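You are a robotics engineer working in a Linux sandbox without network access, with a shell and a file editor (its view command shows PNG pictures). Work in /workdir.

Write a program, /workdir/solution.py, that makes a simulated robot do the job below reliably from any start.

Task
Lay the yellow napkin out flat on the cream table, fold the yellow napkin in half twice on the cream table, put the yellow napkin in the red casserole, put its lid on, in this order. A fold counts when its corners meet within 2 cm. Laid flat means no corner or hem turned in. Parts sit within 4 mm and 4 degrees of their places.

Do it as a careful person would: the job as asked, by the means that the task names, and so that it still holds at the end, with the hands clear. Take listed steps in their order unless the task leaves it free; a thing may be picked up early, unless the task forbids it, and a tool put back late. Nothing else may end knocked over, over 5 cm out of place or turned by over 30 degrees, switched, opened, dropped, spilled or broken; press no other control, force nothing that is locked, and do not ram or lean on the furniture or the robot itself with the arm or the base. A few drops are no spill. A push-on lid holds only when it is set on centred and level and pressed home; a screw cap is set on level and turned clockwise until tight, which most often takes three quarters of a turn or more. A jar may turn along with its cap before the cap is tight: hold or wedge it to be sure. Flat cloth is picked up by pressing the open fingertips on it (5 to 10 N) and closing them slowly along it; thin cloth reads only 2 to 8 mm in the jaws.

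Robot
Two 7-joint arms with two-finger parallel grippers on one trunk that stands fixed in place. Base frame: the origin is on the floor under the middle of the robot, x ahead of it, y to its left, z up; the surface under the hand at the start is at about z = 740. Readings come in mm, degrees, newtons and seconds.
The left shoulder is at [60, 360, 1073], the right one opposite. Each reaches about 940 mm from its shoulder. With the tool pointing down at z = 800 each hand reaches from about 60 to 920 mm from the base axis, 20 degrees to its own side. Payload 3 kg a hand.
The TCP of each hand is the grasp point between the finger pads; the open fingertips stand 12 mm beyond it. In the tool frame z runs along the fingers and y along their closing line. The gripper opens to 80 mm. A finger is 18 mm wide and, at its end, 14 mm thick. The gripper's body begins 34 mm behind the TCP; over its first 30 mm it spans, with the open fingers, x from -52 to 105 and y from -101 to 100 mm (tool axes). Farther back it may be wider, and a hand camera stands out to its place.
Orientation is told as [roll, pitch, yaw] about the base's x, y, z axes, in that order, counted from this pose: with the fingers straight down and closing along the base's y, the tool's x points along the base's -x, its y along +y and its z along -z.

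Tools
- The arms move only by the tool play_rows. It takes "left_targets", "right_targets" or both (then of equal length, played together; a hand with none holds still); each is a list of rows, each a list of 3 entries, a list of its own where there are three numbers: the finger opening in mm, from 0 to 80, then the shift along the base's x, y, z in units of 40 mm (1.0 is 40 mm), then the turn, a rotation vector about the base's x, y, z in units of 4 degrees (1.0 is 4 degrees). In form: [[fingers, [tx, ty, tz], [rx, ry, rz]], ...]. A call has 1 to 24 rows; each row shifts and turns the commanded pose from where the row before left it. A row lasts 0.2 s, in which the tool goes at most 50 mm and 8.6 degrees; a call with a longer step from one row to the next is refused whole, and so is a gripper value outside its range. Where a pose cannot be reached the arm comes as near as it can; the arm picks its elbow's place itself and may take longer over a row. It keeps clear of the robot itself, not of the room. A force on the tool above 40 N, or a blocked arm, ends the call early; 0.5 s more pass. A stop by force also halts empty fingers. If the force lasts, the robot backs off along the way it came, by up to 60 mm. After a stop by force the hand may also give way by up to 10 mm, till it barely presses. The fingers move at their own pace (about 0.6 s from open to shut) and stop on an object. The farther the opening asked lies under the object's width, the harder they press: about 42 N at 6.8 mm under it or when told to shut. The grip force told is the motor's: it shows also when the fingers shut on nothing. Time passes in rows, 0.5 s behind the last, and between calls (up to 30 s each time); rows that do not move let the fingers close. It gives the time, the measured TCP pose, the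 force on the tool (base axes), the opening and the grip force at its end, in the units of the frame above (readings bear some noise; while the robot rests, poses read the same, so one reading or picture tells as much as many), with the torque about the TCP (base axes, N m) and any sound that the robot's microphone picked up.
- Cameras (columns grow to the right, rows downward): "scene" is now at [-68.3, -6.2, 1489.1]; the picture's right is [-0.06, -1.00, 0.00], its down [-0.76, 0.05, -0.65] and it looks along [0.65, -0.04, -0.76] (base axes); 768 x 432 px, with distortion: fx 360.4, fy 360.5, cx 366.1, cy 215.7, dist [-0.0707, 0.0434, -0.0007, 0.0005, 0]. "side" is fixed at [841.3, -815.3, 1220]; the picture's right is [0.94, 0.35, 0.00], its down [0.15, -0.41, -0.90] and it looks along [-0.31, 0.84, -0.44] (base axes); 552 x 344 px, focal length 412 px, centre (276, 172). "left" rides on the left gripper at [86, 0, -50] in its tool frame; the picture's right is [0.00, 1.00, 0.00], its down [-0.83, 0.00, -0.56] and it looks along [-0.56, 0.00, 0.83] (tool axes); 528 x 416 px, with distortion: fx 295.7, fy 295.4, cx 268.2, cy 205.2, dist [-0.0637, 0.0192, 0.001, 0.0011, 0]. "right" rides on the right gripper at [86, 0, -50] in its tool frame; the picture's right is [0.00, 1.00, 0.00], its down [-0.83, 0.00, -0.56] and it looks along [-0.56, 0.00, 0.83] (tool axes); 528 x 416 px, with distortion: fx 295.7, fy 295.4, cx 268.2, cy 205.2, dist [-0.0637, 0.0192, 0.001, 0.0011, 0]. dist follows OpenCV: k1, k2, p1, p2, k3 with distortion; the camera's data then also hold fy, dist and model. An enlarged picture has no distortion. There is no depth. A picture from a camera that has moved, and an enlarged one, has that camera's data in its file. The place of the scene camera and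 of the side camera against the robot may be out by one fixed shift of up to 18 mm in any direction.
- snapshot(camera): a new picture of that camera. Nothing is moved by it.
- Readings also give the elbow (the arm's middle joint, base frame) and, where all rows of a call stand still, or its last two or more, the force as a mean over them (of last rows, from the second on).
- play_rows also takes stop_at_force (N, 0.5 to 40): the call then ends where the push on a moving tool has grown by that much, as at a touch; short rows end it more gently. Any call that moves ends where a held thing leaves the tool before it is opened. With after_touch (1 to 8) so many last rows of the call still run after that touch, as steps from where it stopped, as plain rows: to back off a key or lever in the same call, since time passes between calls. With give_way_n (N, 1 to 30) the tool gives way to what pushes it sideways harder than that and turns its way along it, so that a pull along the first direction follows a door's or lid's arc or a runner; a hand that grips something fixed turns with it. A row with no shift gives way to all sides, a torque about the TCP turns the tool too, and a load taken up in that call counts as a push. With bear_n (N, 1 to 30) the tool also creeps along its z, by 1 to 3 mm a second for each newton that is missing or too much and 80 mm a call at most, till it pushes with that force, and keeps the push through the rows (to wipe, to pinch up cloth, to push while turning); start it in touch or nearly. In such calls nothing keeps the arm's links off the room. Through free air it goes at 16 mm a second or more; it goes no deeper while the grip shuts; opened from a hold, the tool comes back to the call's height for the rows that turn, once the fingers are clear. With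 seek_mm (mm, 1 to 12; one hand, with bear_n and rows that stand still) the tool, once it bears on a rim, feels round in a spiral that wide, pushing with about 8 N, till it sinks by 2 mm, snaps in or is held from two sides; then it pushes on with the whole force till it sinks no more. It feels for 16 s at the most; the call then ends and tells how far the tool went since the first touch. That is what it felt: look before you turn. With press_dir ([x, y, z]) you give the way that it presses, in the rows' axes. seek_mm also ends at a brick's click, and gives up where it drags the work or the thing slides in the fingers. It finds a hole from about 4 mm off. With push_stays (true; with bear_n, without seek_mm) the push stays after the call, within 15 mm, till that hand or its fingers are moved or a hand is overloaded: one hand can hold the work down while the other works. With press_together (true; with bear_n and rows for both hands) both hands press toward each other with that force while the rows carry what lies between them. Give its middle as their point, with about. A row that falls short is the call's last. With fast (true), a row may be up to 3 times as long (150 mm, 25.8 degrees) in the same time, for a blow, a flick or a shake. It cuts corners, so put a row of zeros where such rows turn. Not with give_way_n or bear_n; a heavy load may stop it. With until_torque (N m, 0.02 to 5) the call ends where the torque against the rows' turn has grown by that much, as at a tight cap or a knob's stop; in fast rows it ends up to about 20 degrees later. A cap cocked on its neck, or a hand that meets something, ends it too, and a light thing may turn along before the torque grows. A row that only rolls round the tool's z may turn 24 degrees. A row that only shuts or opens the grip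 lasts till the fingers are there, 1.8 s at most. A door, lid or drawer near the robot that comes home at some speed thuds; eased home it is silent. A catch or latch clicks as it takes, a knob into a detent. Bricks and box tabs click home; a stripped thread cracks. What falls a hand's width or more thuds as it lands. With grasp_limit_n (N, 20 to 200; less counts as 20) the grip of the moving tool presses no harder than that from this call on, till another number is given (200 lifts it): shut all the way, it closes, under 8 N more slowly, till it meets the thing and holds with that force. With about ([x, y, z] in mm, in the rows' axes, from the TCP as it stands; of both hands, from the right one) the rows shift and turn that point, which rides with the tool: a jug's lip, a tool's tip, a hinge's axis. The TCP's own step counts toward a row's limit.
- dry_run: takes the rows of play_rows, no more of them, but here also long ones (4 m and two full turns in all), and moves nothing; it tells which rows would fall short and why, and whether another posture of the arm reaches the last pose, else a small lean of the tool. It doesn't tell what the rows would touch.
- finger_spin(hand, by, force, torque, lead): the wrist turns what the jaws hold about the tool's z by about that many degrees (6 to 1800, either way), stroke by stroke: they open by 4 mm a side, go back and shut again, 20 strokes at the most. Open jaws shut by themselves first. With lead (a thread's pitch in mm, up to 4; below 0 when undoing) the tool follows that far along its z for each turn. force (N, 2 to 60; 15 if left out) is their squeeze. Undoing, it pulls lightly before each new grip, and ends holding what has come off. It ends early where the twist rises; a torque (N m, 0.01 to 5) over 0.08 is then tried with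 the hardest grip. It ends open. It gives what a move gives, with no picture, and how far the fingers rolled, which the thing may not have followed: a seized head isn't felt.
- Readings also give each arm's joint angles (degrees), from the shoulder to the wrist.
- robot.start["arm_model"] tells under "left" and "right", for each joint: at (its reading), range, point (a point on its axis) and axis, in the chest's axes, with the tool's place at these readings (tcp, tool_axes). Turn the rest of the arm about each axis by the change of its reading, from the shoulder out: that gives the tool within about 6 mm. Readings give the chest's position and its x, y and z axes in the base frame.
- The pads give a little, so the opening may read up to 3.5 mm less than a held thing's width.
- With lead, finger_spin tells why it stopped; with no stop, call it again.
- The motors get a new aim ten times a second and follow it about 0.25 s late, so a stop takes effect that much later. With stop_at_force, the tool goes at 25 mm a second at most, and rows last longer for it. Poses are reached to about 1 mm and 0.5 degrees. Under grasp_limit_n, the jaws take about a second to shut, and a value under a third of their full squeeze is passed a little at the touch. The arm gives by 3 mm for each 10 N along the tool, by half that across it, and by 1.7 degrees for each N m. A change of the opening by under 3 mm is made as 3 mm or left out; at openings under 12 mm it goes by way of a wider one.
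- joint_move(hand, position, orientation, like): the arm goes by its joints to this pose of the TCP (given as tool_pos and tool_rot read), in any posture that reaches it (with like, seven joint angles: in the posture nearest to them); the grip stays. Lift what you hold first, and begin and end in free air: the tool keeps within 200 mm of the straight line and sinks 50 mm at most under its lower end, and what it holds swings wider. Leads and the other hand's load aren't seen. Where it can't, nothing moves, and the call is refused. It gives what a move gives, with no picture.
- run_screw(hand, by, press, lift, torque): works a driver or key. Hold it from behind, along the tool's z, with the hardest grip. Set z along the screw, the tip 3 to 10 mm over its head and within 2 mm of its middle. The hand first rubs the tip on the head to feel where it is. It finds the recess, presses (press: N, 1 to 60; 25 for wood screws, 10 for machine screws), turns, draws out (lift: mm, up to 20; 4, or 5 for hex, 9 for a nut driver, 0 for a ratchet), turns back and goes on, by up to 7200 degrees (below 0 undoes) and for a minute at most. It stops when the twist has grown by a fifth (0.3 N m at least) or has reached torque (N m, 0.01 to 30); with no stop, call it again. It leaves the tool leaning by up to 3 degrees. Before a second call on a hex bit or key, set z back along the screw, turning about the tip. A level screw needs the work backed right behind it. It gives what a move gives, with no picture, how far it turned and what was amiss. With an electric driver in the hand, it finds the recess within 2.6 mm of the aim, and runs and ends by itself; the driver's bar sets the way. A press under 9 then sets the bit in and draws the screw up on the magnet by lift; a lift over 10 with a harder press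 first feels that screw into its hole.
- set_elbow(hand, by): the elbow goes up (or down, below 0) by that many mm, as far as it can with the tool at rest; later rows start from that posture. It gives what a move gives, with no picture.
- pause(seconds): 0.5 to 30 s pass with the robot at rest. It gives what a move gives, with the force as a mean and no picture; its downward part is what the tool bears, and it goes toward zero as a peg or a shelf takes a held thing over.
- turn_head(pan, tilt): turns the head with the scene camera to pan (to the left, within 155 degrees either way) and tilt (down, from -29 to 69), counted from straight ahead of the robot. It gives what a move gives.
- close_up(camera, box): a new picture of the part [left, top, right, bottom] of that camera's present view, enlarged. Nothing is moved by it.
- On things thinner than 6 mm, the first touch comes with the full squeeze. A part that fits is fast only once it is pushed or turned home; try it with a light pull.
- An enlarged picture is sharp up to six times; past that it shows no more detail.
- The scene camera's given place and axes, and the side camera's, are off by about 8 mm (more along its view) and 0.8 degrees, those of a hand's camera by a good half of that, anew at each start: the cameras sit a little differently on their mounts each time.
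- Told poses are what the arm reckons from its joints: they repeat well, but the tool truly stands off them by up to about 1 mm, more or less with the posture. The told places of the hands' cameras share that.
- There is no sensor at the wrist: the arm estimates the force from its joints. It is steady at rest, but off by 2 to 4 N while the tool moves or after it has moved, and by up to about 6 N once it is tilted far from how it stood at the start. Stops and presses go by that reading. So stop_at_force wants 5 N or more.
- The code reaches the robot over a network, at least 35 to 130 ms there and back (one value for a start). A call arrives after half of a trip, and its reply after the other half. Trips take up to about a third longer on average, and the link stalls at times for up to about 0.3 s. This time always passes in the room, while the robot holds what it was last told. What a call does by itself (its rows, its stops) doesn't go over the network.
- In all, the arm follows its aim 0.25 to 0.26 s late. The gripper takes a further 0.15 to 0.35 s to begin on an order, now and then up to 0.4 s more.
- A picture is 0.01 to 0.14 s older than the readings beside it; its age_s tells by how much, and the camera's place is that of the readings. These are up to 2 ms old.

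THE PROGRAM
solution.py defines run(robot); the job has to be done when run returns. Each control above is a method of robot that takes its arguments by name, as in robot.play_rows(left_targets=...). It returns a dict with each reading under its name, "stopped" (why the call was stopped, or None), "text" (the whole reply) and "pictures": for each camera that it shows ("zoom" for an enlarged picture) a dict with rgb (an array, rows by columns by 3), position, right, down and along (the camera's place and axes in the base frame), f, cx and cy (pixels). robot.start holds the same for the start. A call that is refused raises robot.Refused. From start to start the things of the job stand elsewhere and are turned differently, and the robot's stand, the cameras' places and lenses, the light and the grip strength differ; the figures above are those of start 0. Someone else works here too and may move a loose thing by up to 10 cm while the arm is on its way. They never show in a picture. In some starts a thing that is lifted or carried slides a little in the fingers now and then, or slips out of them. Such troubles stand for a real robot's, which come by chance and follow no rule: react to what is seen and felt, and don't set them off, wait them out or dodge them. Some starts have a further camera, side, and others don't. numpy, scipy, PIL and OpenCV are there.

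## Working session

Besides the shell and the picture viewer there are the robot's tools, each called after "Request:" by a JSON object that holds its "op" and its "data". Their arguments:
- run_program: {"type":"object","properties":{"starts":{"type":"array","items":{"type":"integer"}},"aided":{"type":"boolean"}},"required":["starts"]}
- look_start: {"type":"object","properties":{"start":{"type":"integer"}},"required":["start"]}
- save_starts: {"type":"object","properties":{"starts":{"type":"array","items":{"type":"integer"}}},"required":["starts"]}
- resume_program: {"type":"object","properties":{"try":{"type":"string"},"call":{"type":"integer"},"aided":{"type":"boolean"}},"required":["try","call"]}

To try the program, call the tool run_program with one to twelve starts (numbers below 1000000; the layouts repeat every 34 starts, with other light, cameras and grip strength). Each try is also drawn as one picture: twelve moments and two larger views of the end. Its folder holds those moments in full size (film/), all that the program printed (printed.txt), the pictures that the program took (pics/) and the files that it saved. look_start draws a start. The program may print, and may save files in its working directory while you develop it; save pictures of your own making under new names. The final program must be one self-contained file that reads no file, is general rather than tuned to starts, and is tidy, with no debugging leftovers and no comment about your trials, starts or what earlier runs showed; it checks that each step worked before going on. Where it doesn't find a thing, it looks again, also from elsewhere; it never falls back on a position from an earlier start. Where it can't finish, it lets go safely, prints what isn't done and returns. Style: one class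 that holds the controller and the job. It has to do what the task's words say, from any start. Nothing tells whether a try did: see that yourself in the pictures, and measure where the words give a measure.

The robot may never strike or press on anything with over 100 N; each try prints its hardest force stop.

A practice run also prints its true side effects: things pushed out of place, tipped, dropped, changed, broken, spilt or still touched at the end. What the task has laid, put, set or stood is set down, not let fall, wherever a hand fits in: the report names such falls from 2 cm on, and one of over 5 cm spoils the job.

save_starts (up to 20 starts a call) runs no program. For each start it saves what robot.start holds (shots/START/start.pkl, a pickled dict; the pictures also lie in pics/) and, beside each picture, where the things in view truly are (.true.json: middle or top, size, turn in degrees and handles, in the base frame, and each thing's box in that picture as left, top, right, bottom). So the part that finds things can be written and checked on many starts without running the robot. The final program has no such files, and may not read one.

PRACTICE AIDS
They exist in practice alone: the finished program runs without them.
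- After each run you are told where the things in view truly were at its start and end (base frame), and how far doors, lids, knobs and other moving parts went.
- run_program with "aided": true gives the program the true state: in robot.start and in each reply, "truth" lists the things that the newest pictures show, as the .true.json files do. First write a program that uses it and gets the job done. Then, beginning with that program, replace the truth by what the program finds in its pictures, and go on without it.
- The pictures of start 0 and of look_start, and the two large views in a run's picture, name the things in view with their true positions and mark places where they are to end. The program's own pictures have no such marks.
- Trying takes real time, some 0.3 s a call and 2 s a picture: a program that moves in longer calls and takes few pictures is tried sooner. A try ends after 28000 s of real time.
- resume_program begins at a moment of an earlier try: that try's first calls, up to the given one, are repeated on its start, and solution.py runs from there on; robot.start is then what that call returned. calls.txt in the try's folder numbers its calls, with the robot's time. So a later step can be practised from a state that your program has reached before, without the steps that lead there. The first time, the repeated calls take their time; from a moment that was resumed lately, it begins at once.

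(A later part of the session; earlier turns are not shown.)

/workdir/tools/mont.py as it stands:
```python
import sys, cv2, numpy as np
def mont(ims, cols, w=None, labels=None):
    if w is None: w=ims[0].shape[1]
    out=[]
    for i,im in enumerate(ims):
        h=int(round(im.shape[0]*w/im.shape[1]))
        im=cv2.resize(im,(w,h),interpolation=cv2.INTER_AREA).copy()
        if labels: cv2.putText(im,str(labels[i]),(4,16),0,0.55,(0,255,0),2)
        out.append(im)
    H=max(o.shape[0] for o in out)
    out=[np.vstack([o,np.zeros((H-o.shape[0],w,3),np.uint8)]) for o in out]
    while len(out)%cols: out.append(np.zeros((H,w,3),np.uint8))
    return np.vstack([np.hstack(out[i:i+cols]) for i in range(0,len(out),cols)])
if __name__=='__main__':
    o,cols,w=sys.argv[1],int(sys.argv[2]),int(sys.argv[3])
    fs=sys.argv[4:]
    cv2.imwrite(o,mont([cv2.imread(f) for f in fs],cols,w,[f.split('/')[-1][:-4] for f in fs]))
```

View /workdir/view/m0.png

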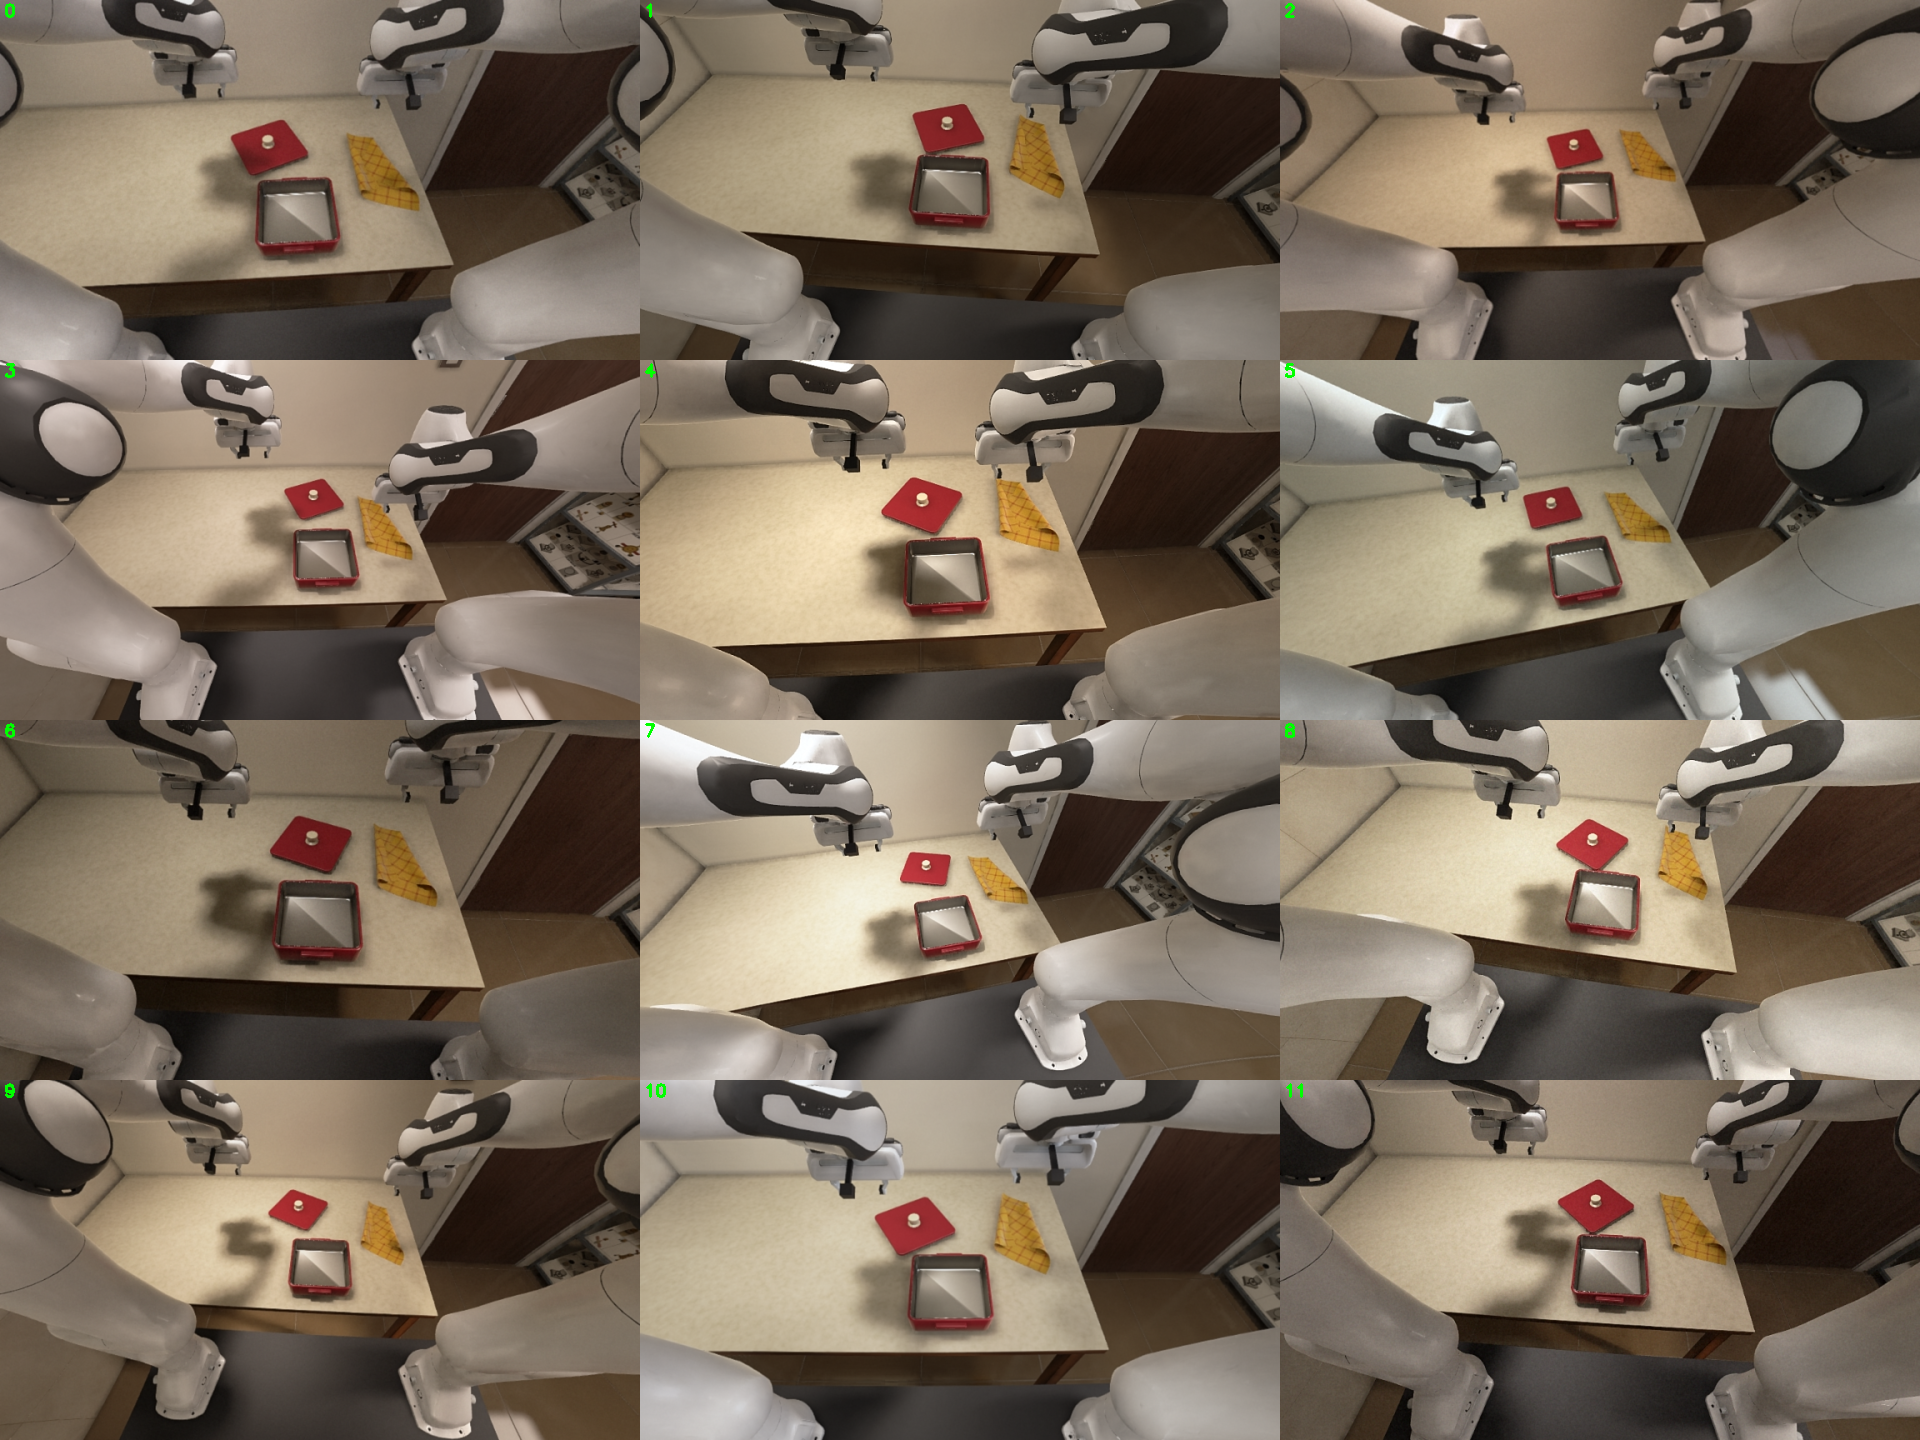

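```bash
cd /workdir; cat > tools/geo.py <<'E'
import numpy as np, cv2
def project(p, X):
    X=np.asarray(X,float); d=X-np.asarray(p['position'])
    z=d@np.asarray(p['along']); x=d@np.asarray(p['right'])/z; y=d@np.asarray(p['down'])/z
    if p.get('dist') is not None:
        k1,k2,p1,p2,k3=p['dist']; r2=x*x+y*y; r=1+k1*r2+k2*r2**2+k3*r2**3
        x,y=x*r+2*p1*x*y+p2*(r2+2*x*x), y*r+p1*(r2+2*y*y)+2*p2*x*y
    return np.stack([p['cx']+p['f']*x,p['cy']+p.get('fy',p['f'])*y],-1)
def ortho(p,c,half=250,res=1.0,z=742):
    n=int(2*half/res)
    g=(np.arange(n)-n/2)*res
    X=np.zeros((n,n,3)); X[...,0]=c[0]-g[:,None]; X[...,1]=c[1]-g[None,:]; X[...,2]=z
    uv=project(p,X).astype(np.float32)
    return cv2.remap(np.ascontiguousarray(p['rgb'][...,::-1]),uv[...,0],uv[...,1],cv2.INTER_CUBIC)
E
python3 - <<'E'
import sys; sys.path.insert(0,'tools')
from mont import *; from geo import *
import json,pickle
ims=[]
for s in range(34):
    t=json.load(open(f'shots/{s}/pics/000_scene.true.json'))
    d=pickle.load(open(f'shots/{s}/start.pkl','rb'))
    n=[th for th in t['things'] if 'napkin' in th['name']][0]
    c=np.array(n['centre']); oc=np.array(n['own_corners'])
    ang=np.degrees(np.arctan2(*(oc[3]-oc[1])[[1,0]]))
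    R=np.array([[np.cos(np.radians(ang)),np.sin(np.radians(ang))],[-np.sin(np.radians(ang)),np.cos(np.radians(ang))]])
    print(s,round(ang),np.round((oc-c)[:,:2]@R.T).astype(int).tolist(),oc[:,2], d['pictures']['scene']['f'], d['right_tool_pos'])
    im=ortho(d['pictures']['right'],c,240,1.0)
    for i,q in enumerate(oc):
        u=(int(240-(q[1]-c[1])),int(240-(q[0]-c[0]))); cv2.circle(im,u,4,(255,0,0),1); cv2.putText(im,str(i),u,0,0.6,(255,0,0),1)
    ims.append(im)
cv2.imwrite('view/m0.png',mont(ims[:12],4,480,list(range(12))))
E
```

```text
0 25 [[-66, 27], [-201, -20], [33, 57], [203, -20]] [741. 742. 748. 749.] 360.4 [546.2, -276.7, 1057.1]
1 13 [[-69, 27], [-200, -19], [37, 53], [203, -19]] [741. 743. 748. 750.] 358.8 [484.4, -192.8, 1065.0]
2 30 [[-66, 29], [-199, -19], [38, 54], [204, -19]] [741. 743. 748. 749.] 276.5 [585.2, -303.5, 1069.9]
3 23 [[-74, 30], [-199, -19], [39, 53], [202, -19]] [741. 743. 753. 754.] 278.9 [428.5, -289.8, 1009.4]
4 21 [[-73, 38], [-200, -20], [35, 53], [201, -20]] [741. 743. 743. 755.] 369.4 [484.7, -192.6, 1075.9]
5 27 [[-71, 35], [-199, -19], [35, 53], [203, -19]] [741. 742. 743. 751.] 304.2 [564.2, -347.1, 1082.0]
6 21 [[-71, 26], [-201, -21], [40, 54], [202, -21]] [741. 745. 753. 750.] 385.4 [522.0, -246.1, 1092.1]
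7 26 [[-62, 22], [-201, -17], [31, 54], [205, -17]] [741. 741. 742. 748.] 271.5 [491.9, -330.2, 1102.7]
8 18 [[-71, 29], [-200, -17], [35, 52], [203, -17]] [741. 742. 743. 750.] 306.1 [528.0, -179.5, 1018.5]
9 12 [[-71, 29], [-200, -19], [33, 56], [203, -19]] [741. 743. 750. 750.] 273.2 [554.4, -306.9, 1023.8]
10 12 [[-67, 32], [-201, -17], [37, 51], [204, -17]] [741. 742. 743. 749.] 360.4 [512.8, -214.2, 1090.3]
11 29 [[-72, 28], [-198, -18], [36, 53], [202, -18]] [741. 742. 747. 752.] 330.9 [611.1, -326.6, 994.6]
12 24 [[-70, 27], [-199, -17], [35, 53], [203, -17]] [741. 742. 743. 750.] 269.4 [518.5, -172.2, 1051.6]
13 22 [[-69, 36], [-201, -21], [42, 54], [204, -21]] [741. 744. 747. 750.] 370.2 [439.9, -268.2, 1025.2]
14 21 [[-68, 33], [-199, -20], [32, 57], [204, -20]] [741. 742. 745. 750.] 282.2 [517.5, -333.5, 1009.4]
15 22 [[-69, 30], [-199, -18], [32, 54], [204, -18]] [741. 741. 743. 750.] 295.0 [532.4, -224.4, 1089.6]
16 18 [[-67, 35], [-198, -23], [24, 62], [204, -23]] [741. 741. 746. 749.] 378.7 [498.8, -152.6, 1030.2]
17 23 [[-69, 28], [-201, -15], [38, 51], [204, -15]] [741. 742. 742. 749.] 318.9 [538.1, -299.4, 1019.9]
18 20 [[-68, 31], [-200, -18], [30, 57], [204, -18]] [741. 741. 743. 749.] 313.9 [600.5, -260.6, 1065.3]
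19 16 [[-67, 22], [-200, -17], [29, 57], [205, -17]] [741. 741. 743. 749.] 348.6 [668.5, -140.1, 1063.1]
20 29 [[-73, 39], [-201, -15], [47, 44], [203, -15]] [741. 743. 742. 752.] 343.5 [584.6, -258.5, 1071.7]
21 26 [[-64, 27], [-200, -20], [34, 58], [203, -20]] [741. 742. 747. 749.] 337.1 [651.6, -177.5, 1033.2]
22 35 [[-66, 18], [-200, -12], [39, 50], [204, -12]] [741. 742. 743. 749.] 304.6 [619.3, -177.7, 1060.0]
23 24 [[-67, 27], [-200, -19], [35, 57], [204, -19]] [741. 743. 748. 749.] 376.7 [635.2, -272.5, 1048.3]
24 22 [[-68, 29], [-199, -19], [30, 57], [204, -19]] [741. 741. 743. 749.] 292.7 [459.3, -232.9, 1074.4]
25 22 [[-71, 34], [-199, -14], [35, 46], [204, -14]] [741. 742. 742. 751.] 334.9 [458.0, -278.7, 1087.4]
26 22 [[-73, 28], [-200, -22], [40, 53], [201, -22]] [741. 744. 754. 751.] 331.0 [522.4, -275.5, 1035.7]
27 18 [[-68, 34], [-199, -22], [22, 62], [204, -22]] [741. 741. 744. 750.] 276.0 [504.6, -327.0, 1096.6]
28 34 [[-66, 26], [-201, -20], [39, 54], [203, -20]] [741. 744. 749. 749.] 278.4 [588.6, -156.2, 1013.1]
29 9 [[-71, 25], [-199, -15], [35, 54], [203, -15]] [741. 742. 744. 751.] 325.1 [522.0, -306.1, 1047.5]
30 19 [[-66, 33], [-199, -19], [27, 58], [205, -19]] [741. 741. 743. 749.] 386.1 [584.8, -253.9, 1089.5]
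31 33 [[-68, 30], [-200, -19], [41, 52], [203, -19]] [741. 743. 747. 749.] 304.7 [515.8, -197.3, 1086.0]
32 29 [[-72, 31], [-199, -16], [38, 51], [203, -16]] [741. 742. 743. 751.] 287.8 [565.3, -146.3, 1013.0]
33 30 [[-66, 27], [-199, -19], [36, 56], [203, -19]] [741. 742. 749. 746.] 358.9 [596.4, -267.7, 1087.6]
```

View /workdir/view/m0.png

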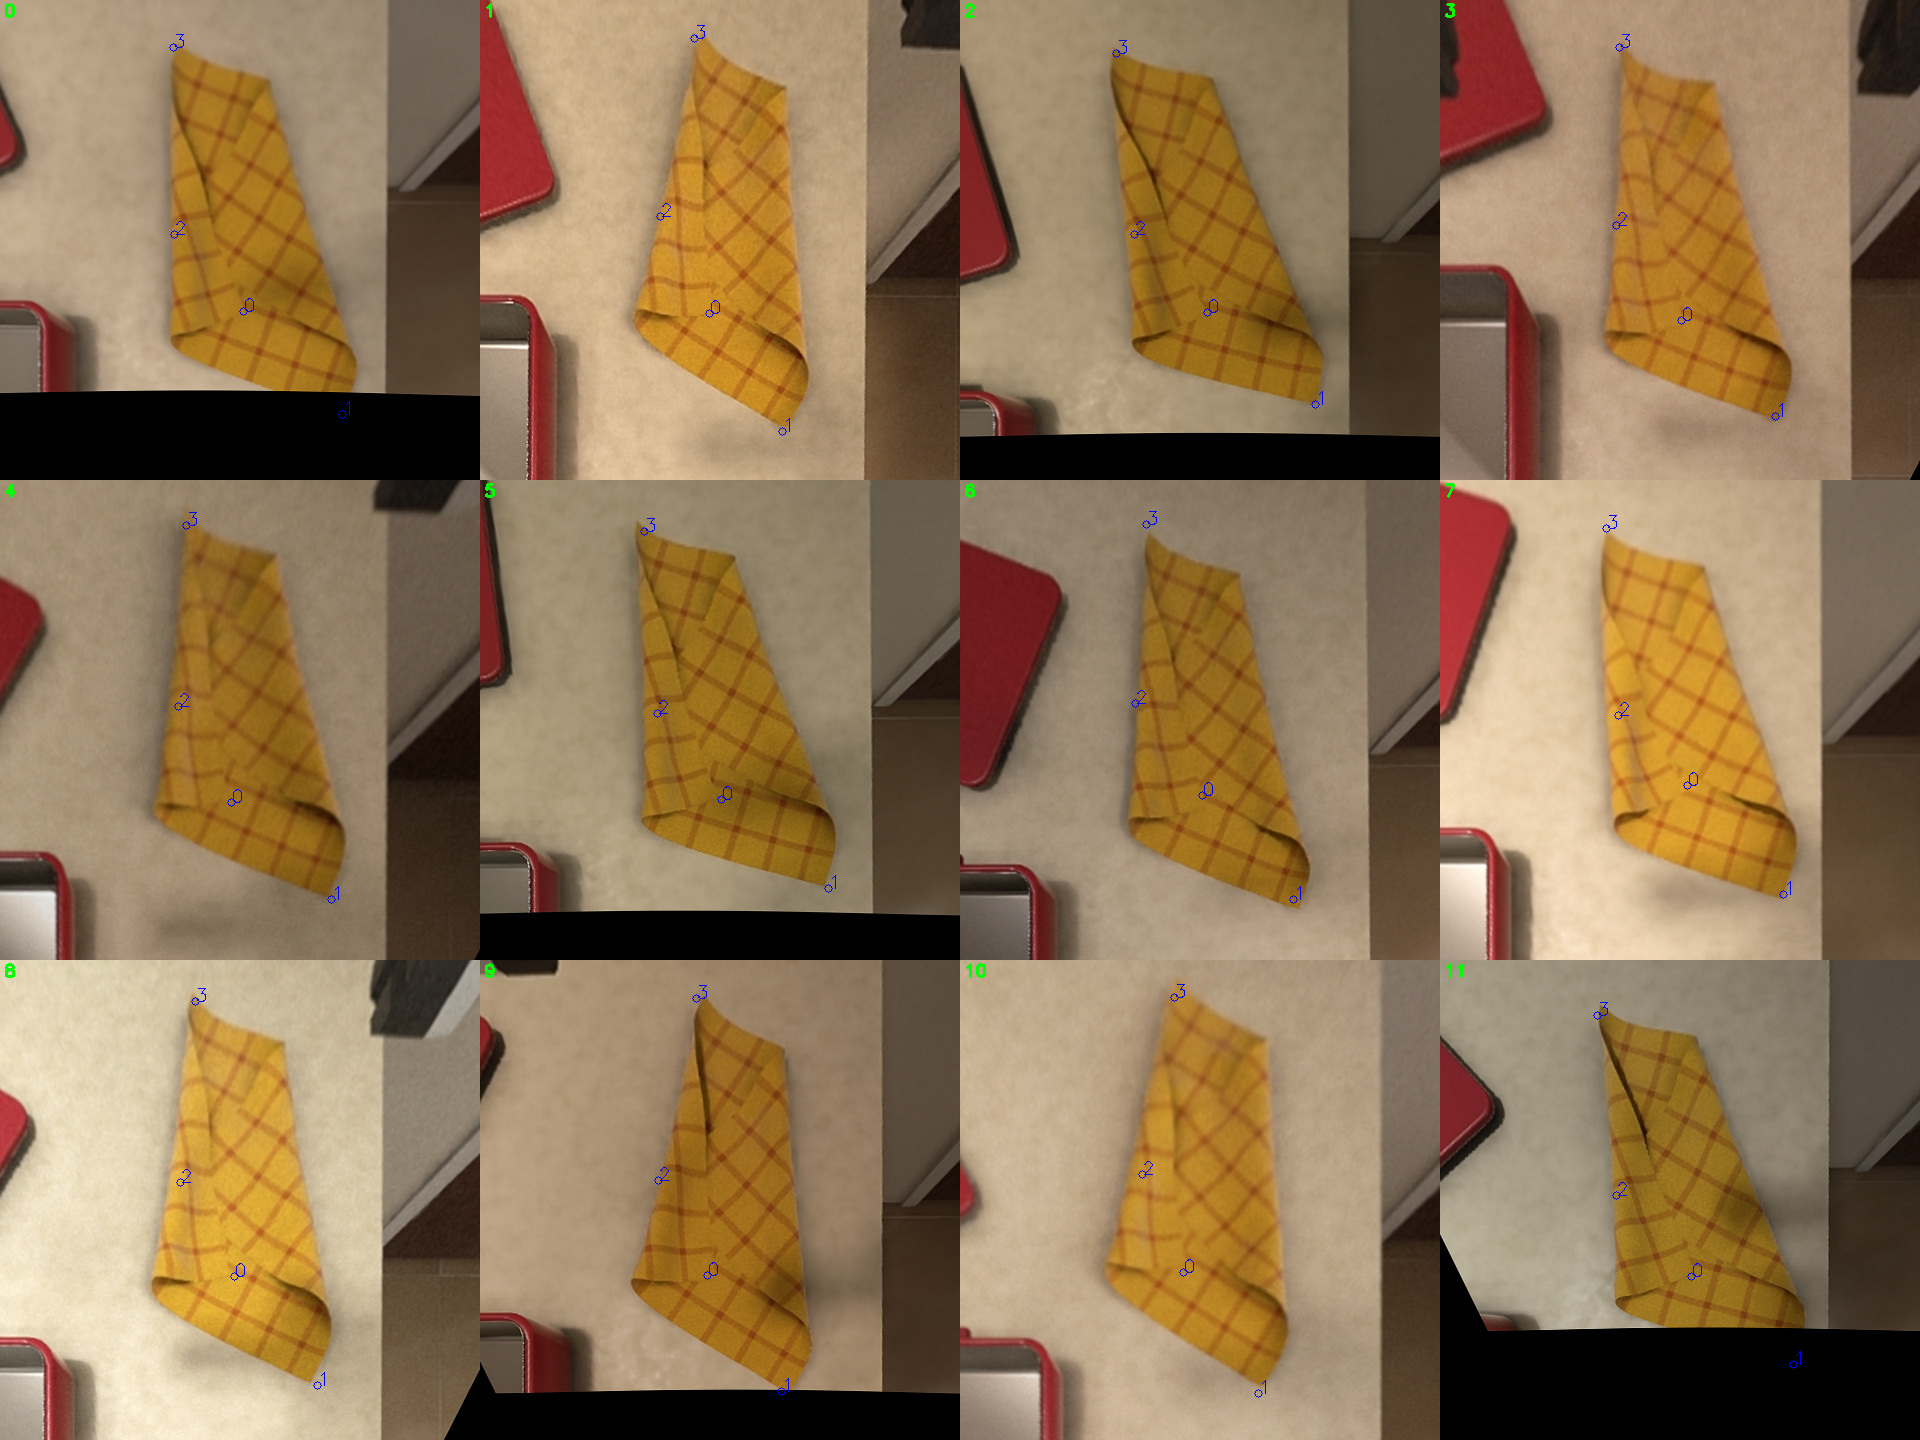

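```bash
cd /workdir; mkdir -p exp; cat > exp/lib.py <<'E'
import numpy as np, cv2, pickle, time
from scipy.spatial.transform import Rotation as Rot, Slerp
np.set_printoptions(precision=1, suppress=True, linewidth=200)
def rpy(r,p,y): return Rot.from_euler('xyz',[r,p,y],degrees=True)
def yawr(y): return rpy(0,0,y)
class X:
    def __init__(s, robot):
        s.r=robot; s.st=robot.start; s.truth=robot.start.get('truth'); s.n=0
        s.grip={h:min(80,round(s.st[h+'_finger_gap'])) for h in ('left','right')}
        for h in s.grip:
            if s.st[h+'_grasp_force']>5: s.grip[h]=0
            if s.grip[h]>78: s.grip[h]=80
    def upd(s,o):
        if 'left_tool_pos' in o: s.st=o
        if o.get('truth'): s.truth=o['truth']
        return o
    def thing(s,name):
        t=s.truth['things'] if isinstance(s.truth,dict) else s.truth
        for th in t:
            if th['name']==name: return th
    def pos(s,h): return np.array(s.st[h+'_tool_pos'],float)
    def rot(s,h): return rpy(*s.st[h+'_tool_rot'])
    def show(s,tag,h=None):
        for k in ([h] if h else ['left','right']):
            print(tag,k,'t',s.st['t'],s.pos(k),s.st[k+'_tool_rot'],'F',s.st[k+'_force'],'gap',s.st[k+'_finger_gap'],s.st[k+'_grasp_force'],s.st['stopped'])
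    def path(s, step=40, turn=8, **kw):
        """kw left/right: list of (pos,rot,grip) waypoints"""
        W={h:kw.pop(h) for h in ('left','right') if h in kw}
        rows={h:[] for h in W}
        cur={h:(s.pos(h),s.rot(h)) for h in W}
        for i in range(len(next(iter(W.values())))):
            seg={}
            for h in W:
                p,R,g=(tuple(W[h][i])+(None,None))[:3]
                p=cur[h][0] if p is None else np.array(p,float); R=cur[h][1] if R is None else R
                if g is not None: s.grip[h]=g
                seg[h]=(p-cur[h][0],np.degrees((R*cur[h][1].inv()).as_rotvec()))
                cur[h]=(p,R)
            n=max(1,int(np.ceil(max(max(np.linalg.norm(d)/step,np.linalg.norm(w)/turn) for d,w in seg.values())-1e-6)))
            for h,(d,w) in seg.items():
                rows[h]+=[[float(s.grip[h]),(d/n/40).tolist(),(w/n/4).tolist()]]*n
        N=len(next(iter(rows.values())))
        for a in range(0,N,24):
            o=s.upd(s.r.play_rows(**{h+'_targets':rows[h][a:a+24] for h in rows},**kw))
            if o['stopped']: print('STOP',o['stopped']); break
        return o
    def go(s,h,p=None,R=None,g=None,**kw): return s.path(**{h:[(p,R,g)]},**kw)
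    def still(s,gr,**kw):
        for h in gr: s.grip[h]=gr[h][-1]
        return s.upd(s.r.play_rows(**{h+'_targets':[[float(g),[0,0,0],[0,0,0]] for g in gr[h]] for h in gr},**kw))
    def snap(s,cam,tag='',box=None):
        o=s.r.snapshot(camera=cam) if box is None else s.r.close_up(camera=cam,box=box)
        s.upd(o)
        p=list(o['pictures'].values())[0]
        s.n+=1
        cv2.imwrite(f'v{s.n:02d}_{tag}_{cam}.png',np.ascontiguousarray(p['rgb'][...,::-1]))
        pickle.dump((p,s.truth),open(f'v{s.n:02d}_{tag}_{cam}.pkl','wb'))
        n=s.thing('yellow napkin') if s.truth else None
        if n: print('  snap',s.n,tag,cam,np.array(n['own_corners']).astype(int).tolist(),'top',n['top_z'],'open',n['lies_open'])
        return p
E
cat > exp/e1.py <<'E'
def run(robot):
    x=X(robot); t0=time.time()
    n=x.thing('yellow napkin'); oc=np.array(n['own_corners'])
    c=oc[1]; d=oc[3]-oc[1]; d[2]=0; d/=np.linalg.norm(d)
    e=np.array([-d[1],d[0],0])
    p=c+d*35+e*5; yaw=np.degrees(np.arctan2(d[1],d[0]))
    o=x.go('right',[p[0],p[1],790],yawr(yaw),44); x.show('above','right'); print(o['text']); print(list(o.keys()), list(o['pictures']), time.time()-t0)
    x.snap('right','above')
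    o=x.go('right',[p[0],p[1],757]); x.show('near','right')
    o=x.still({'right':[44]*5},bear_n=7); x.show('bear','right'); print(o['text'], time.time()-t0)
    x.snap('right','bear')
    o=x.still({'right':[38,32,26,20,14,8,0,0,0]},bear_n=7); x.show('closed','right'); print(o['text'], time.time()-t0)
    x.snap('right','closed')
    x.go('right',[p[0],p[1],800],step=15); x.show('lift','right')
    x.snap('right','lift'); x.snap('side','lift')
    x.go('right',[p[0]+100,p[1]+60,1000],step=30); x.show('lift','right')
    x.snap('side','lift'); x.snap('scene','lift')
    x.go('right',[p[0]+130,p[1]+80,1180],step=30); x.show('lift','right')
    x.snap('side','hang'); x.snap('scene','hang'); x.snap('right','hang')
    print(time.time()-t0)
E
cat exp/lib.py exp/e1.py > solution.py
```

```text
(no output)
```

Request:
{"op": "run_program", "data": {"starts": [0], "aided": true}}

```text
start 0: the program ran to its end; ended at 15 s after 17 calls; force stops 0; side effects: chapati cloth is still touched; picture: runs/003_start0/film.png
truly, at the start (base frame, mm): yellow napkin middle [601.0, -295.0, 746.0], its own corners [[530.0, -298.0, 741.0], [427.0, -397.0, 742.0], [607.0, -229.0, 748.0], [794.0, -228.0, 749.0]], 53% lying open; cream table top [647.0, 345.0, 740.0], turned -90.0 degrees; hot box top [415.0, -20.0, 748.0], turned -90.0 degrees; red casserole lid middle [736.0, 67.0, 763.0], turned 24.0 degrees; red casserole middle [415.0, -20.0, 775.0], turned -90.0 degrees
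truly, at the end (base frame, mm): yellow napkin middle [608.0, -284.0, 1016.0], its own corners [[540.0, -274.0, 961.0], [559.0, -309.0, 1152.0], [675.0, -293.0, 959.0], [653.0, -276.0, 837.0]], 17% lying open; cream table top [647.0, 345.0, 740.0], turned -90.0 degrees; hot box top [415.0, -20.0, 748.0], turned -90.0 degrees; red casserole lid middle [736.0, 67.0, 763.0], turned 24.0 degrees; red casserole middle [415.0, -20.0, 775.0], turned -90.0 degrees
 a turn about the tool's z of: [200.0, -230.0]
chest position: [-0.0, 0.0, 1072.9]
chest axes: [[1.0, 0.0, 0.0001], [0.0, 1.0, -0.0001], [-0.0001, 0.0001, 1.0]]
head pan, tilt: [-3.7, 49.5] 11.340442419052124
  snap 2 bear right [[530, -297, 741], [429, -397, 741], [607, -229, 748], [794, -228, 749]] top 767.0 open 0.53
closed right t 8.9 [ 456.9 -378.1  753.7] [-0.1, -0.2, 24.5] F [0.3, -0.9, 9.2] gap 1.8 38.4 None
t: 8.9
left_tool_pos: [627.7, 211.7, 1051.5]
left_tool_rot: [-0.1, 0.0, 0.0]
left_force: [2.0, 0.4, 0.7]
left_mean force: [2.01, 0.37, 0.68]
left_moment: [0.14, 0.19, 0.01]
left_finger_gap: 79.9
left_grasp_force: 0.1
left_joint angles: [10.2, 7.7, 4.6, 111.8, -0.7, 60.5, 15.2]
left_elbow: [180.9, 332.1, 1375.1]
right_tool_pos: [456.9, -378.1, 753.7]
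right_tool_rot: [-0.1, -0.2, 24.5]
right_force: [0.3, -0.9, 9.2]
right_mean force: [0.54, -0.25, 7.19]
right_moment: [-0.08, -0.07, 0.06]
right_finger_gap: 1.8
right_grasp_force: 38.4
right_joint angles: [-1.8, 21.8, -0.4, 153.3, 2.2, 4.7, -28.8]
right_elbow: [254.1, -367.1, 1336.0]
right joints allow a turn about the tool's z of: [200.0, -230.0]
chest position: [-0.0, 0.0, 1072.9]
chest axes: [[1.0, 0.0, 0.0001], [0.0, 1.0, -0.0001], [-0.0001, 0.0001, 1.0]]
head pan, tilt: [-3.7, 49.5] 28.11996579170227
  snap 3 closed right [[524, -299, 741], [426, -398, 741], [603, -231, 748], [789, -228, 749]] top 770.0 open 0.5
lift right t 10.3 [ 455.2 -378.1  798.8] [0.0, -0.1, 24.5] F [0.4, 0.2, -0.6] gap 1.7 38.0 None
  snap 4 lift right [[518, -301, 752], [427, -387, 773], [596, -236, 747], [781, -230, 749]] top 801.0 open 0.49
  snap 5 lift side [[518, -300, 753], [427, -386, 772], [596, -236, 747], [781, -230, 749]] top 801.0 open 0.49
lift right t 12.6 [ 558.  -317.6 1000.9] [0.0, -0.1, 24.5] F [1.0, -0.4, -0.8] gap 1.7 38.2 None
  snap 6 lift side [[513, -294, 778], [531, -328, 974], [626, -276, 787], [703, -284, 741]] top 1000.0 open 0.23
  snap 7 lift scene [[511, -291, 779], [531, -328, 974], [639, -286, 786], [703, -286, 741]] top 1000.0 open 0.24
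lift right t 14.7 [ 585.8 -298.7 1178.9] [0.0, 0.0, 24.5] F [0.4, 0.0, -0.8] gap 1.7 38.5 None
  snap 8 hang side [[539, -272, 960], [559, -309, 1152], [680, -296, 960], [655, -272, 837]] top 1178.0 open 0.18
  snap 9 hang scene [[538, -274, 961], [559, -309, 1152], [679, -296, 960], [654, -273, 837]] top 1178.0 open 0.18
  snap 10 hang right [[539, -274, 962], [559, -309, 1152], [676, -294, 959], [653, -276, 837]] top 1178.0 open 0.17
61.626869916915894
```

```bash
cd /workdir; ls runs/003_start0 runs/003_start0/*/ | head -70; cat runs/003_start0/calls.txt; head -c 1500 runs/003_start0/printed.txt
```

```text
runs/003_start0:
calls.txt
film
film.png
pics
printed.txt
solution.py
v01_above_right.pkl
v01_above_right.png
v02_bear_right.pkl
v02_bear_right.png
v03_closed_right.pkl
v03_closed_right.png
v04_lift_right.pkl
v04_lift_right.png
v05_lift_side.pkl
v05_lift_side.png
v06_lift_side.pkl
v06_lift_side.png
v07_lift_scene.pkl
v07_lift_scene.png
v08_hang_side.pkl
v08_hang_side.png
v09_hang_scene.pkl
v09_hang_scene.png
v10_hang_right.pkl
v10_hang_right.png

runs/003_start0/film/:
00_0s.png
01_0s.png
02_9s.png
03_9s.png
04_9s.png
05_13s.png
06_13s.png
07_15s.png
08_15s.png
09_15s.png
10_15s.png
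11_15s.png

runs/003_start0/pics/:
000_left.json
000_left.png
000_right.json
000_right.png
000_scene.json
000_scene.png
000_side.json
000_side.png
002_right.json
002_right.png
005_right.json
005_right.png
008_right.json
008_right.png
010_right.json
010_right.png
011_side.json
011_side.png
013_side.json
013_side.png
014_scene.json
014_scene.png
016_side.json
016_side.png
017_scene.json
017_scene.png
018_right.json
1 2.2 s play_rows
2 2.2 s snapshot
3 3.0 s play_rows
4 4.5 s play_rows
5 4.6 s snapshot
6 8.9 s play_rows
7 9.0 s snapshot
8 10.3 s play_rows
9 10.4 s snapshot
10 10.4 s snapshot
11 12.6 s play_rows
12 12.7 s snapshot
13 12.7 s snapshot
14 14.7 s play_rows
15 14.7 s snapshot
16 14.8 s snapshot
17 14.9 s snapshot
above right t 2.2 [ 456.7 -376.8  789.9] [0.1, -0.3, 24.6] F [1.0, 0.4, 0.5] gap 44.0 0.0 None
t: 2.2
left_tool_pos: [627.6, 211.8, 1051.6]
left_tool_rot: [-0.1, -0.1, 0.0]
left_force: [2.2, -0.4, 1.1]
left_moment: [0.09, 0.18, -0.06]
left_finger_gap: 79.9
left_grasp_force: 0.0
left_joint angles: [10.2, 7.7, 4.6, 111.8, -0.7, 60.5, 15.2]
left_elbow: [180.9, 332.0, 1374.9]
right_tool_pos: [456.7, -376.8, 789.9]
right_tool_rot: [0.1, -0.3, 24.6]
right_force: [1.0, 0.4, 0.5]
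right_moment: [0.0, -0.11, -0.04]
right_finger_gap: 44.0
right_grasp_force: 0.0
right_joint angles: [-1.7, 14.2, -0.4, 155.3, 2.1, 10.3, -28.8]
right_elbow: [217.3, -365.0, 1359.0]
right joints allow a turn about the tool's z of: [190.0, -230.0]
chest position: [-0.2, 0.1, 1072.9]
chest axes: [[1.0, 0.0, 0.0002], [0.0, 1.0, -0.0002], [-0.0002, 0.0002, 1.0]]
head pan, tilt: [-3.7, 49.5]
['stopped', 'text', 't', 'left_tool_pos', 'left_tool_rot', 'left_force', 'left_moment', 'left_finger_gap', 'left_grasp_force', 'left_joint angles', 'left_elbow', 'right_tool_pos', 'right_tool_rot', 'right_force', 'right_moment', 'right_finger_gap', 'right_grasp_force', 'right_joint angles', 'right_elbow', "right joints allow a turn about the tool's z of", 'chest position', 'chest axes', 'head pan, tilt', 'truth', 'pictures'] [] 2.939845323562622
  snap 1 above right [[530, -298, 741], [427, -397, 742], [607, -229, 748], [794, -228, 749]] top 768.0 open 0.53
near right t 3.0 [ 456.3 -378.3  757.2] [0.1, -0.2, 24.4] F [0.5, -0.3
```

```bash
cd /workdir; python3 tools/mont.py view/m0.png 4 480 runs/003_start0/v*.png
```

```text
(no output)
```

View /workdir/view/m0.png

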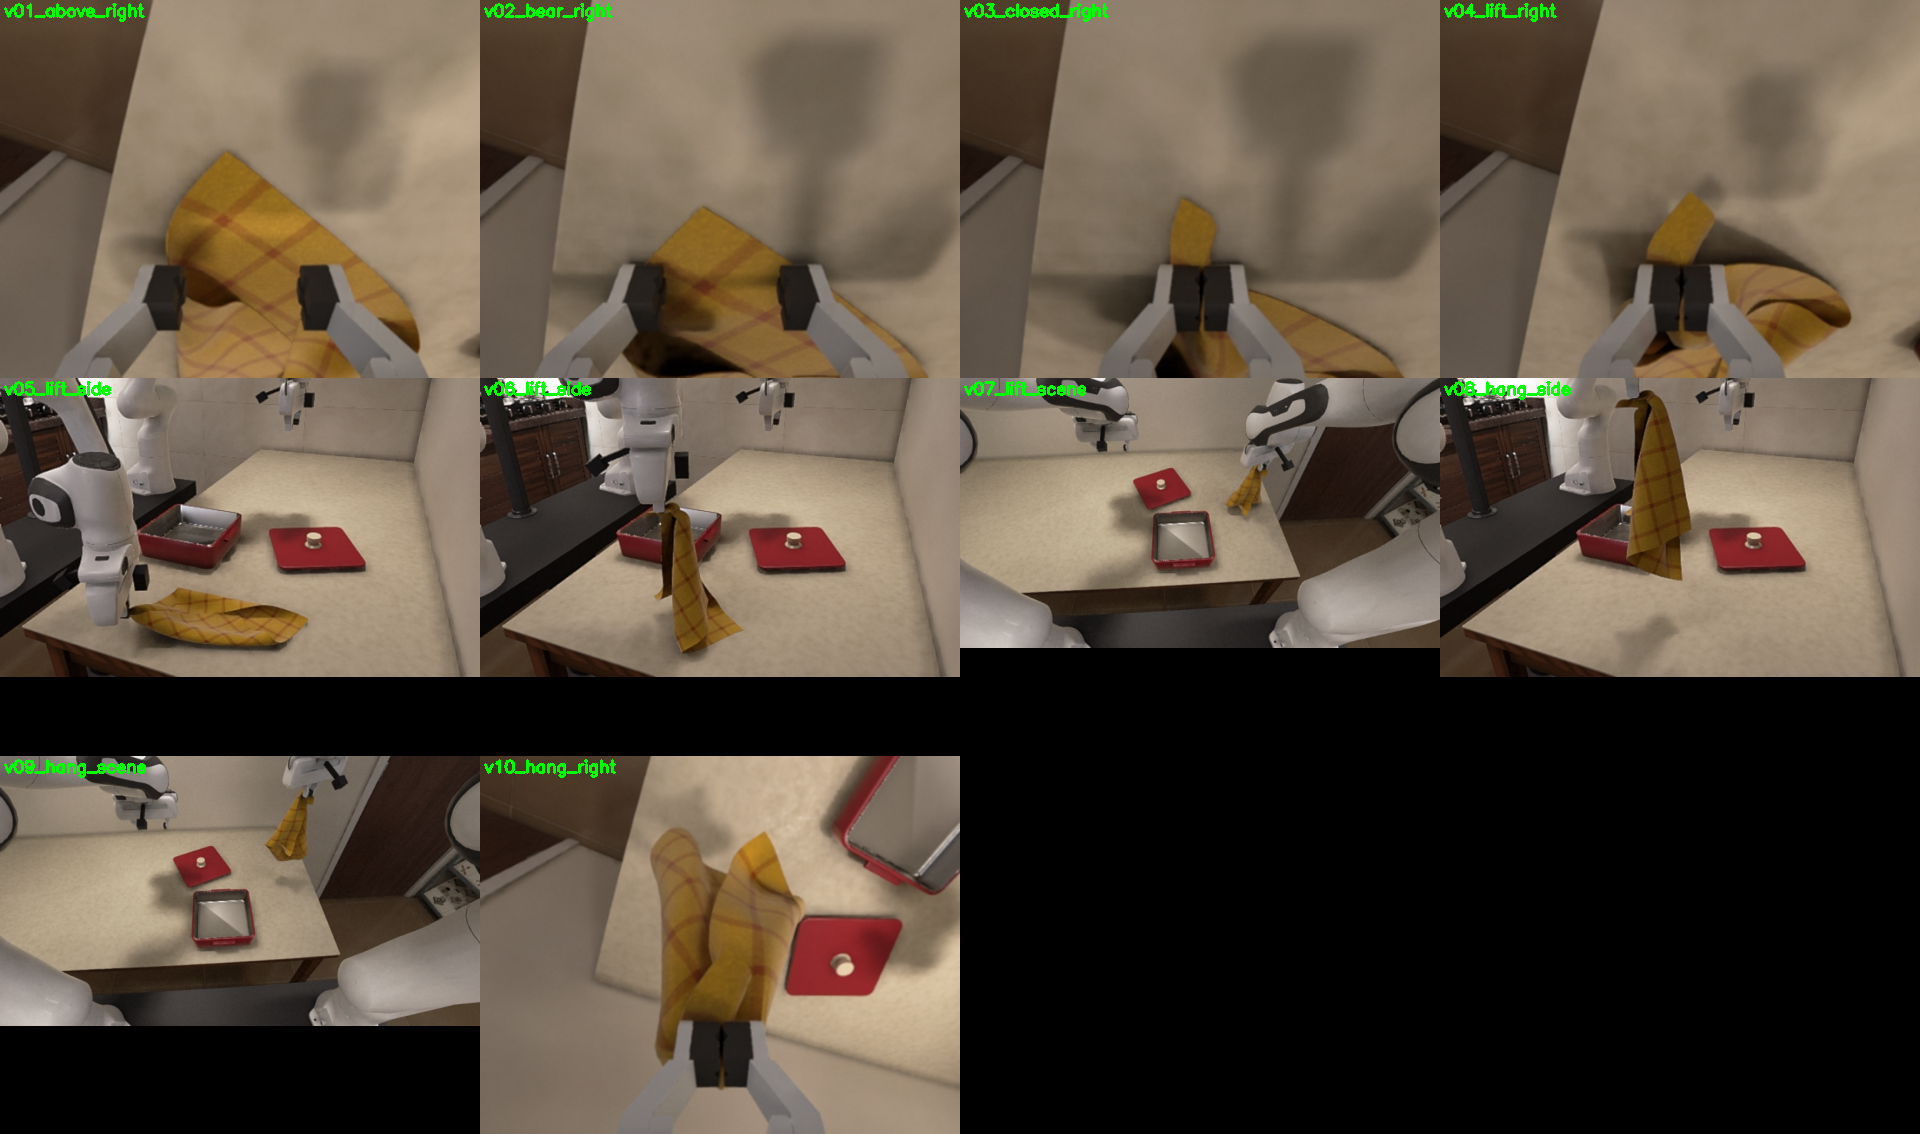

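```bash
cd /workdir; cat >> exp/lib.py <<'E'
    def oc(s): return np.array(s.thing('yellow napkin')['own_corners'],float)
    def pinch(s,h,p,yaw,gap=40,f=7,R=None,zs=757,steps=None):
        R=yawr(yaw) if R is None else R
        s.path(**{h:[([p[0],p[1],max(800,min(s.pos(h)[2],850))],R,gap),([p[0],p[1],zs+12],R,gap)]})
        s.go(h,[p[0],p[1],zs],R)
        s.still({h:[gap]*3},bear_n=f); s.show('bear',h)
        s.still({h:steps or [gap*.66,gap*.33,0,0]},bear_n=f); s.show('closed',h)
    def look(s,h,c,tag,z=1020):
        s.path(**{h:[(s.pos(h)+[0,0,60],None,80),([c[0]-130,c[1],z],yawr(0),80)]})
        return s.snap(h,tag)
def unit(v):
    v=np.array([v[0],v[1],0.]); return v/np.linalg.norm(v)
def ang(v): return np.degrees(np.arctan2(v[1],v[0]))
def wrap(a,m=180,c=0): return (a-c+m/2)%m-m/2+c
def at(p,z): return np.array([p[0],p[1],z],float)
E
cat > exp/e2.py <<'E'
def run(robot):
    x=X(robot); t0=time.time(); print('wall',t0)
    n=x.thing('yellow napkin'); oc=x.oc(); k={601:0,671:1,682:2}[int(n['centre'][0])]
    d=unit(oc[3]-oc[1]); e=np.array([-d[1],d[0],0]); h='right'
    if k==0:
        u=unit(e*.8+d*.6)
        p=oc[0]+u*30
        x.pinch(h,p,wrap(ang(u)),36); x.snap(h,'closed')
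        x.go(h,at(p,790),step=15); x.show('lift',h); x.snap(h,'lift'); x.snap('side','lift')
        x.go(h,at(p+e*50,850),step=25); x.snap('side','lift')
        x.go(h,at(p+e*100,880),step=25); x.snap('side','lift');x.snap('scene','lift')
    if k==1:
        p=oc[1]+d*35+e*5
        x.pinch(h,p,ang(d),40)
        x.path(right=[(at(p,800),None),([760,-270,1150],None)],step=35); x.snap('side','hang')
        x.path(right=[([760,-270,1060],None),([450,-270,770],None),([380,-270,757],None)],step=30)
        x.still({h:[30,30]}); x.look(h,x.thing('yellow napkin')['centre'],'laid'); x.snap('side','laid')
    if k==2:
        u=unit(d*.72+e*.69); v=np.array([u[1],-u[0],0])
        p=oc[1]+u*135+v*18
        x.pinch(h,p,wrap(ang(u)),36); x.snap(h,'closed')
        x.path(right=[(at(p,800),None),([760,-300,1100],yawr(90))],step=35); x.snap('side','hang'); x.snap('scene','hang')
        x.path(right=[([760,-300,1030],None),([480,-300,770],None),([400,-300,757],None)],step=30)
        x.still({h:[30,30]}); x.look(h,x.thing('yellow napkin')['centre'],'laid'); x.snap('side','laid')
    print('wall',time.time()-t0)
E
cat exp/lib.py exp/e2.py > solution.py
```

```text
(no output)
```

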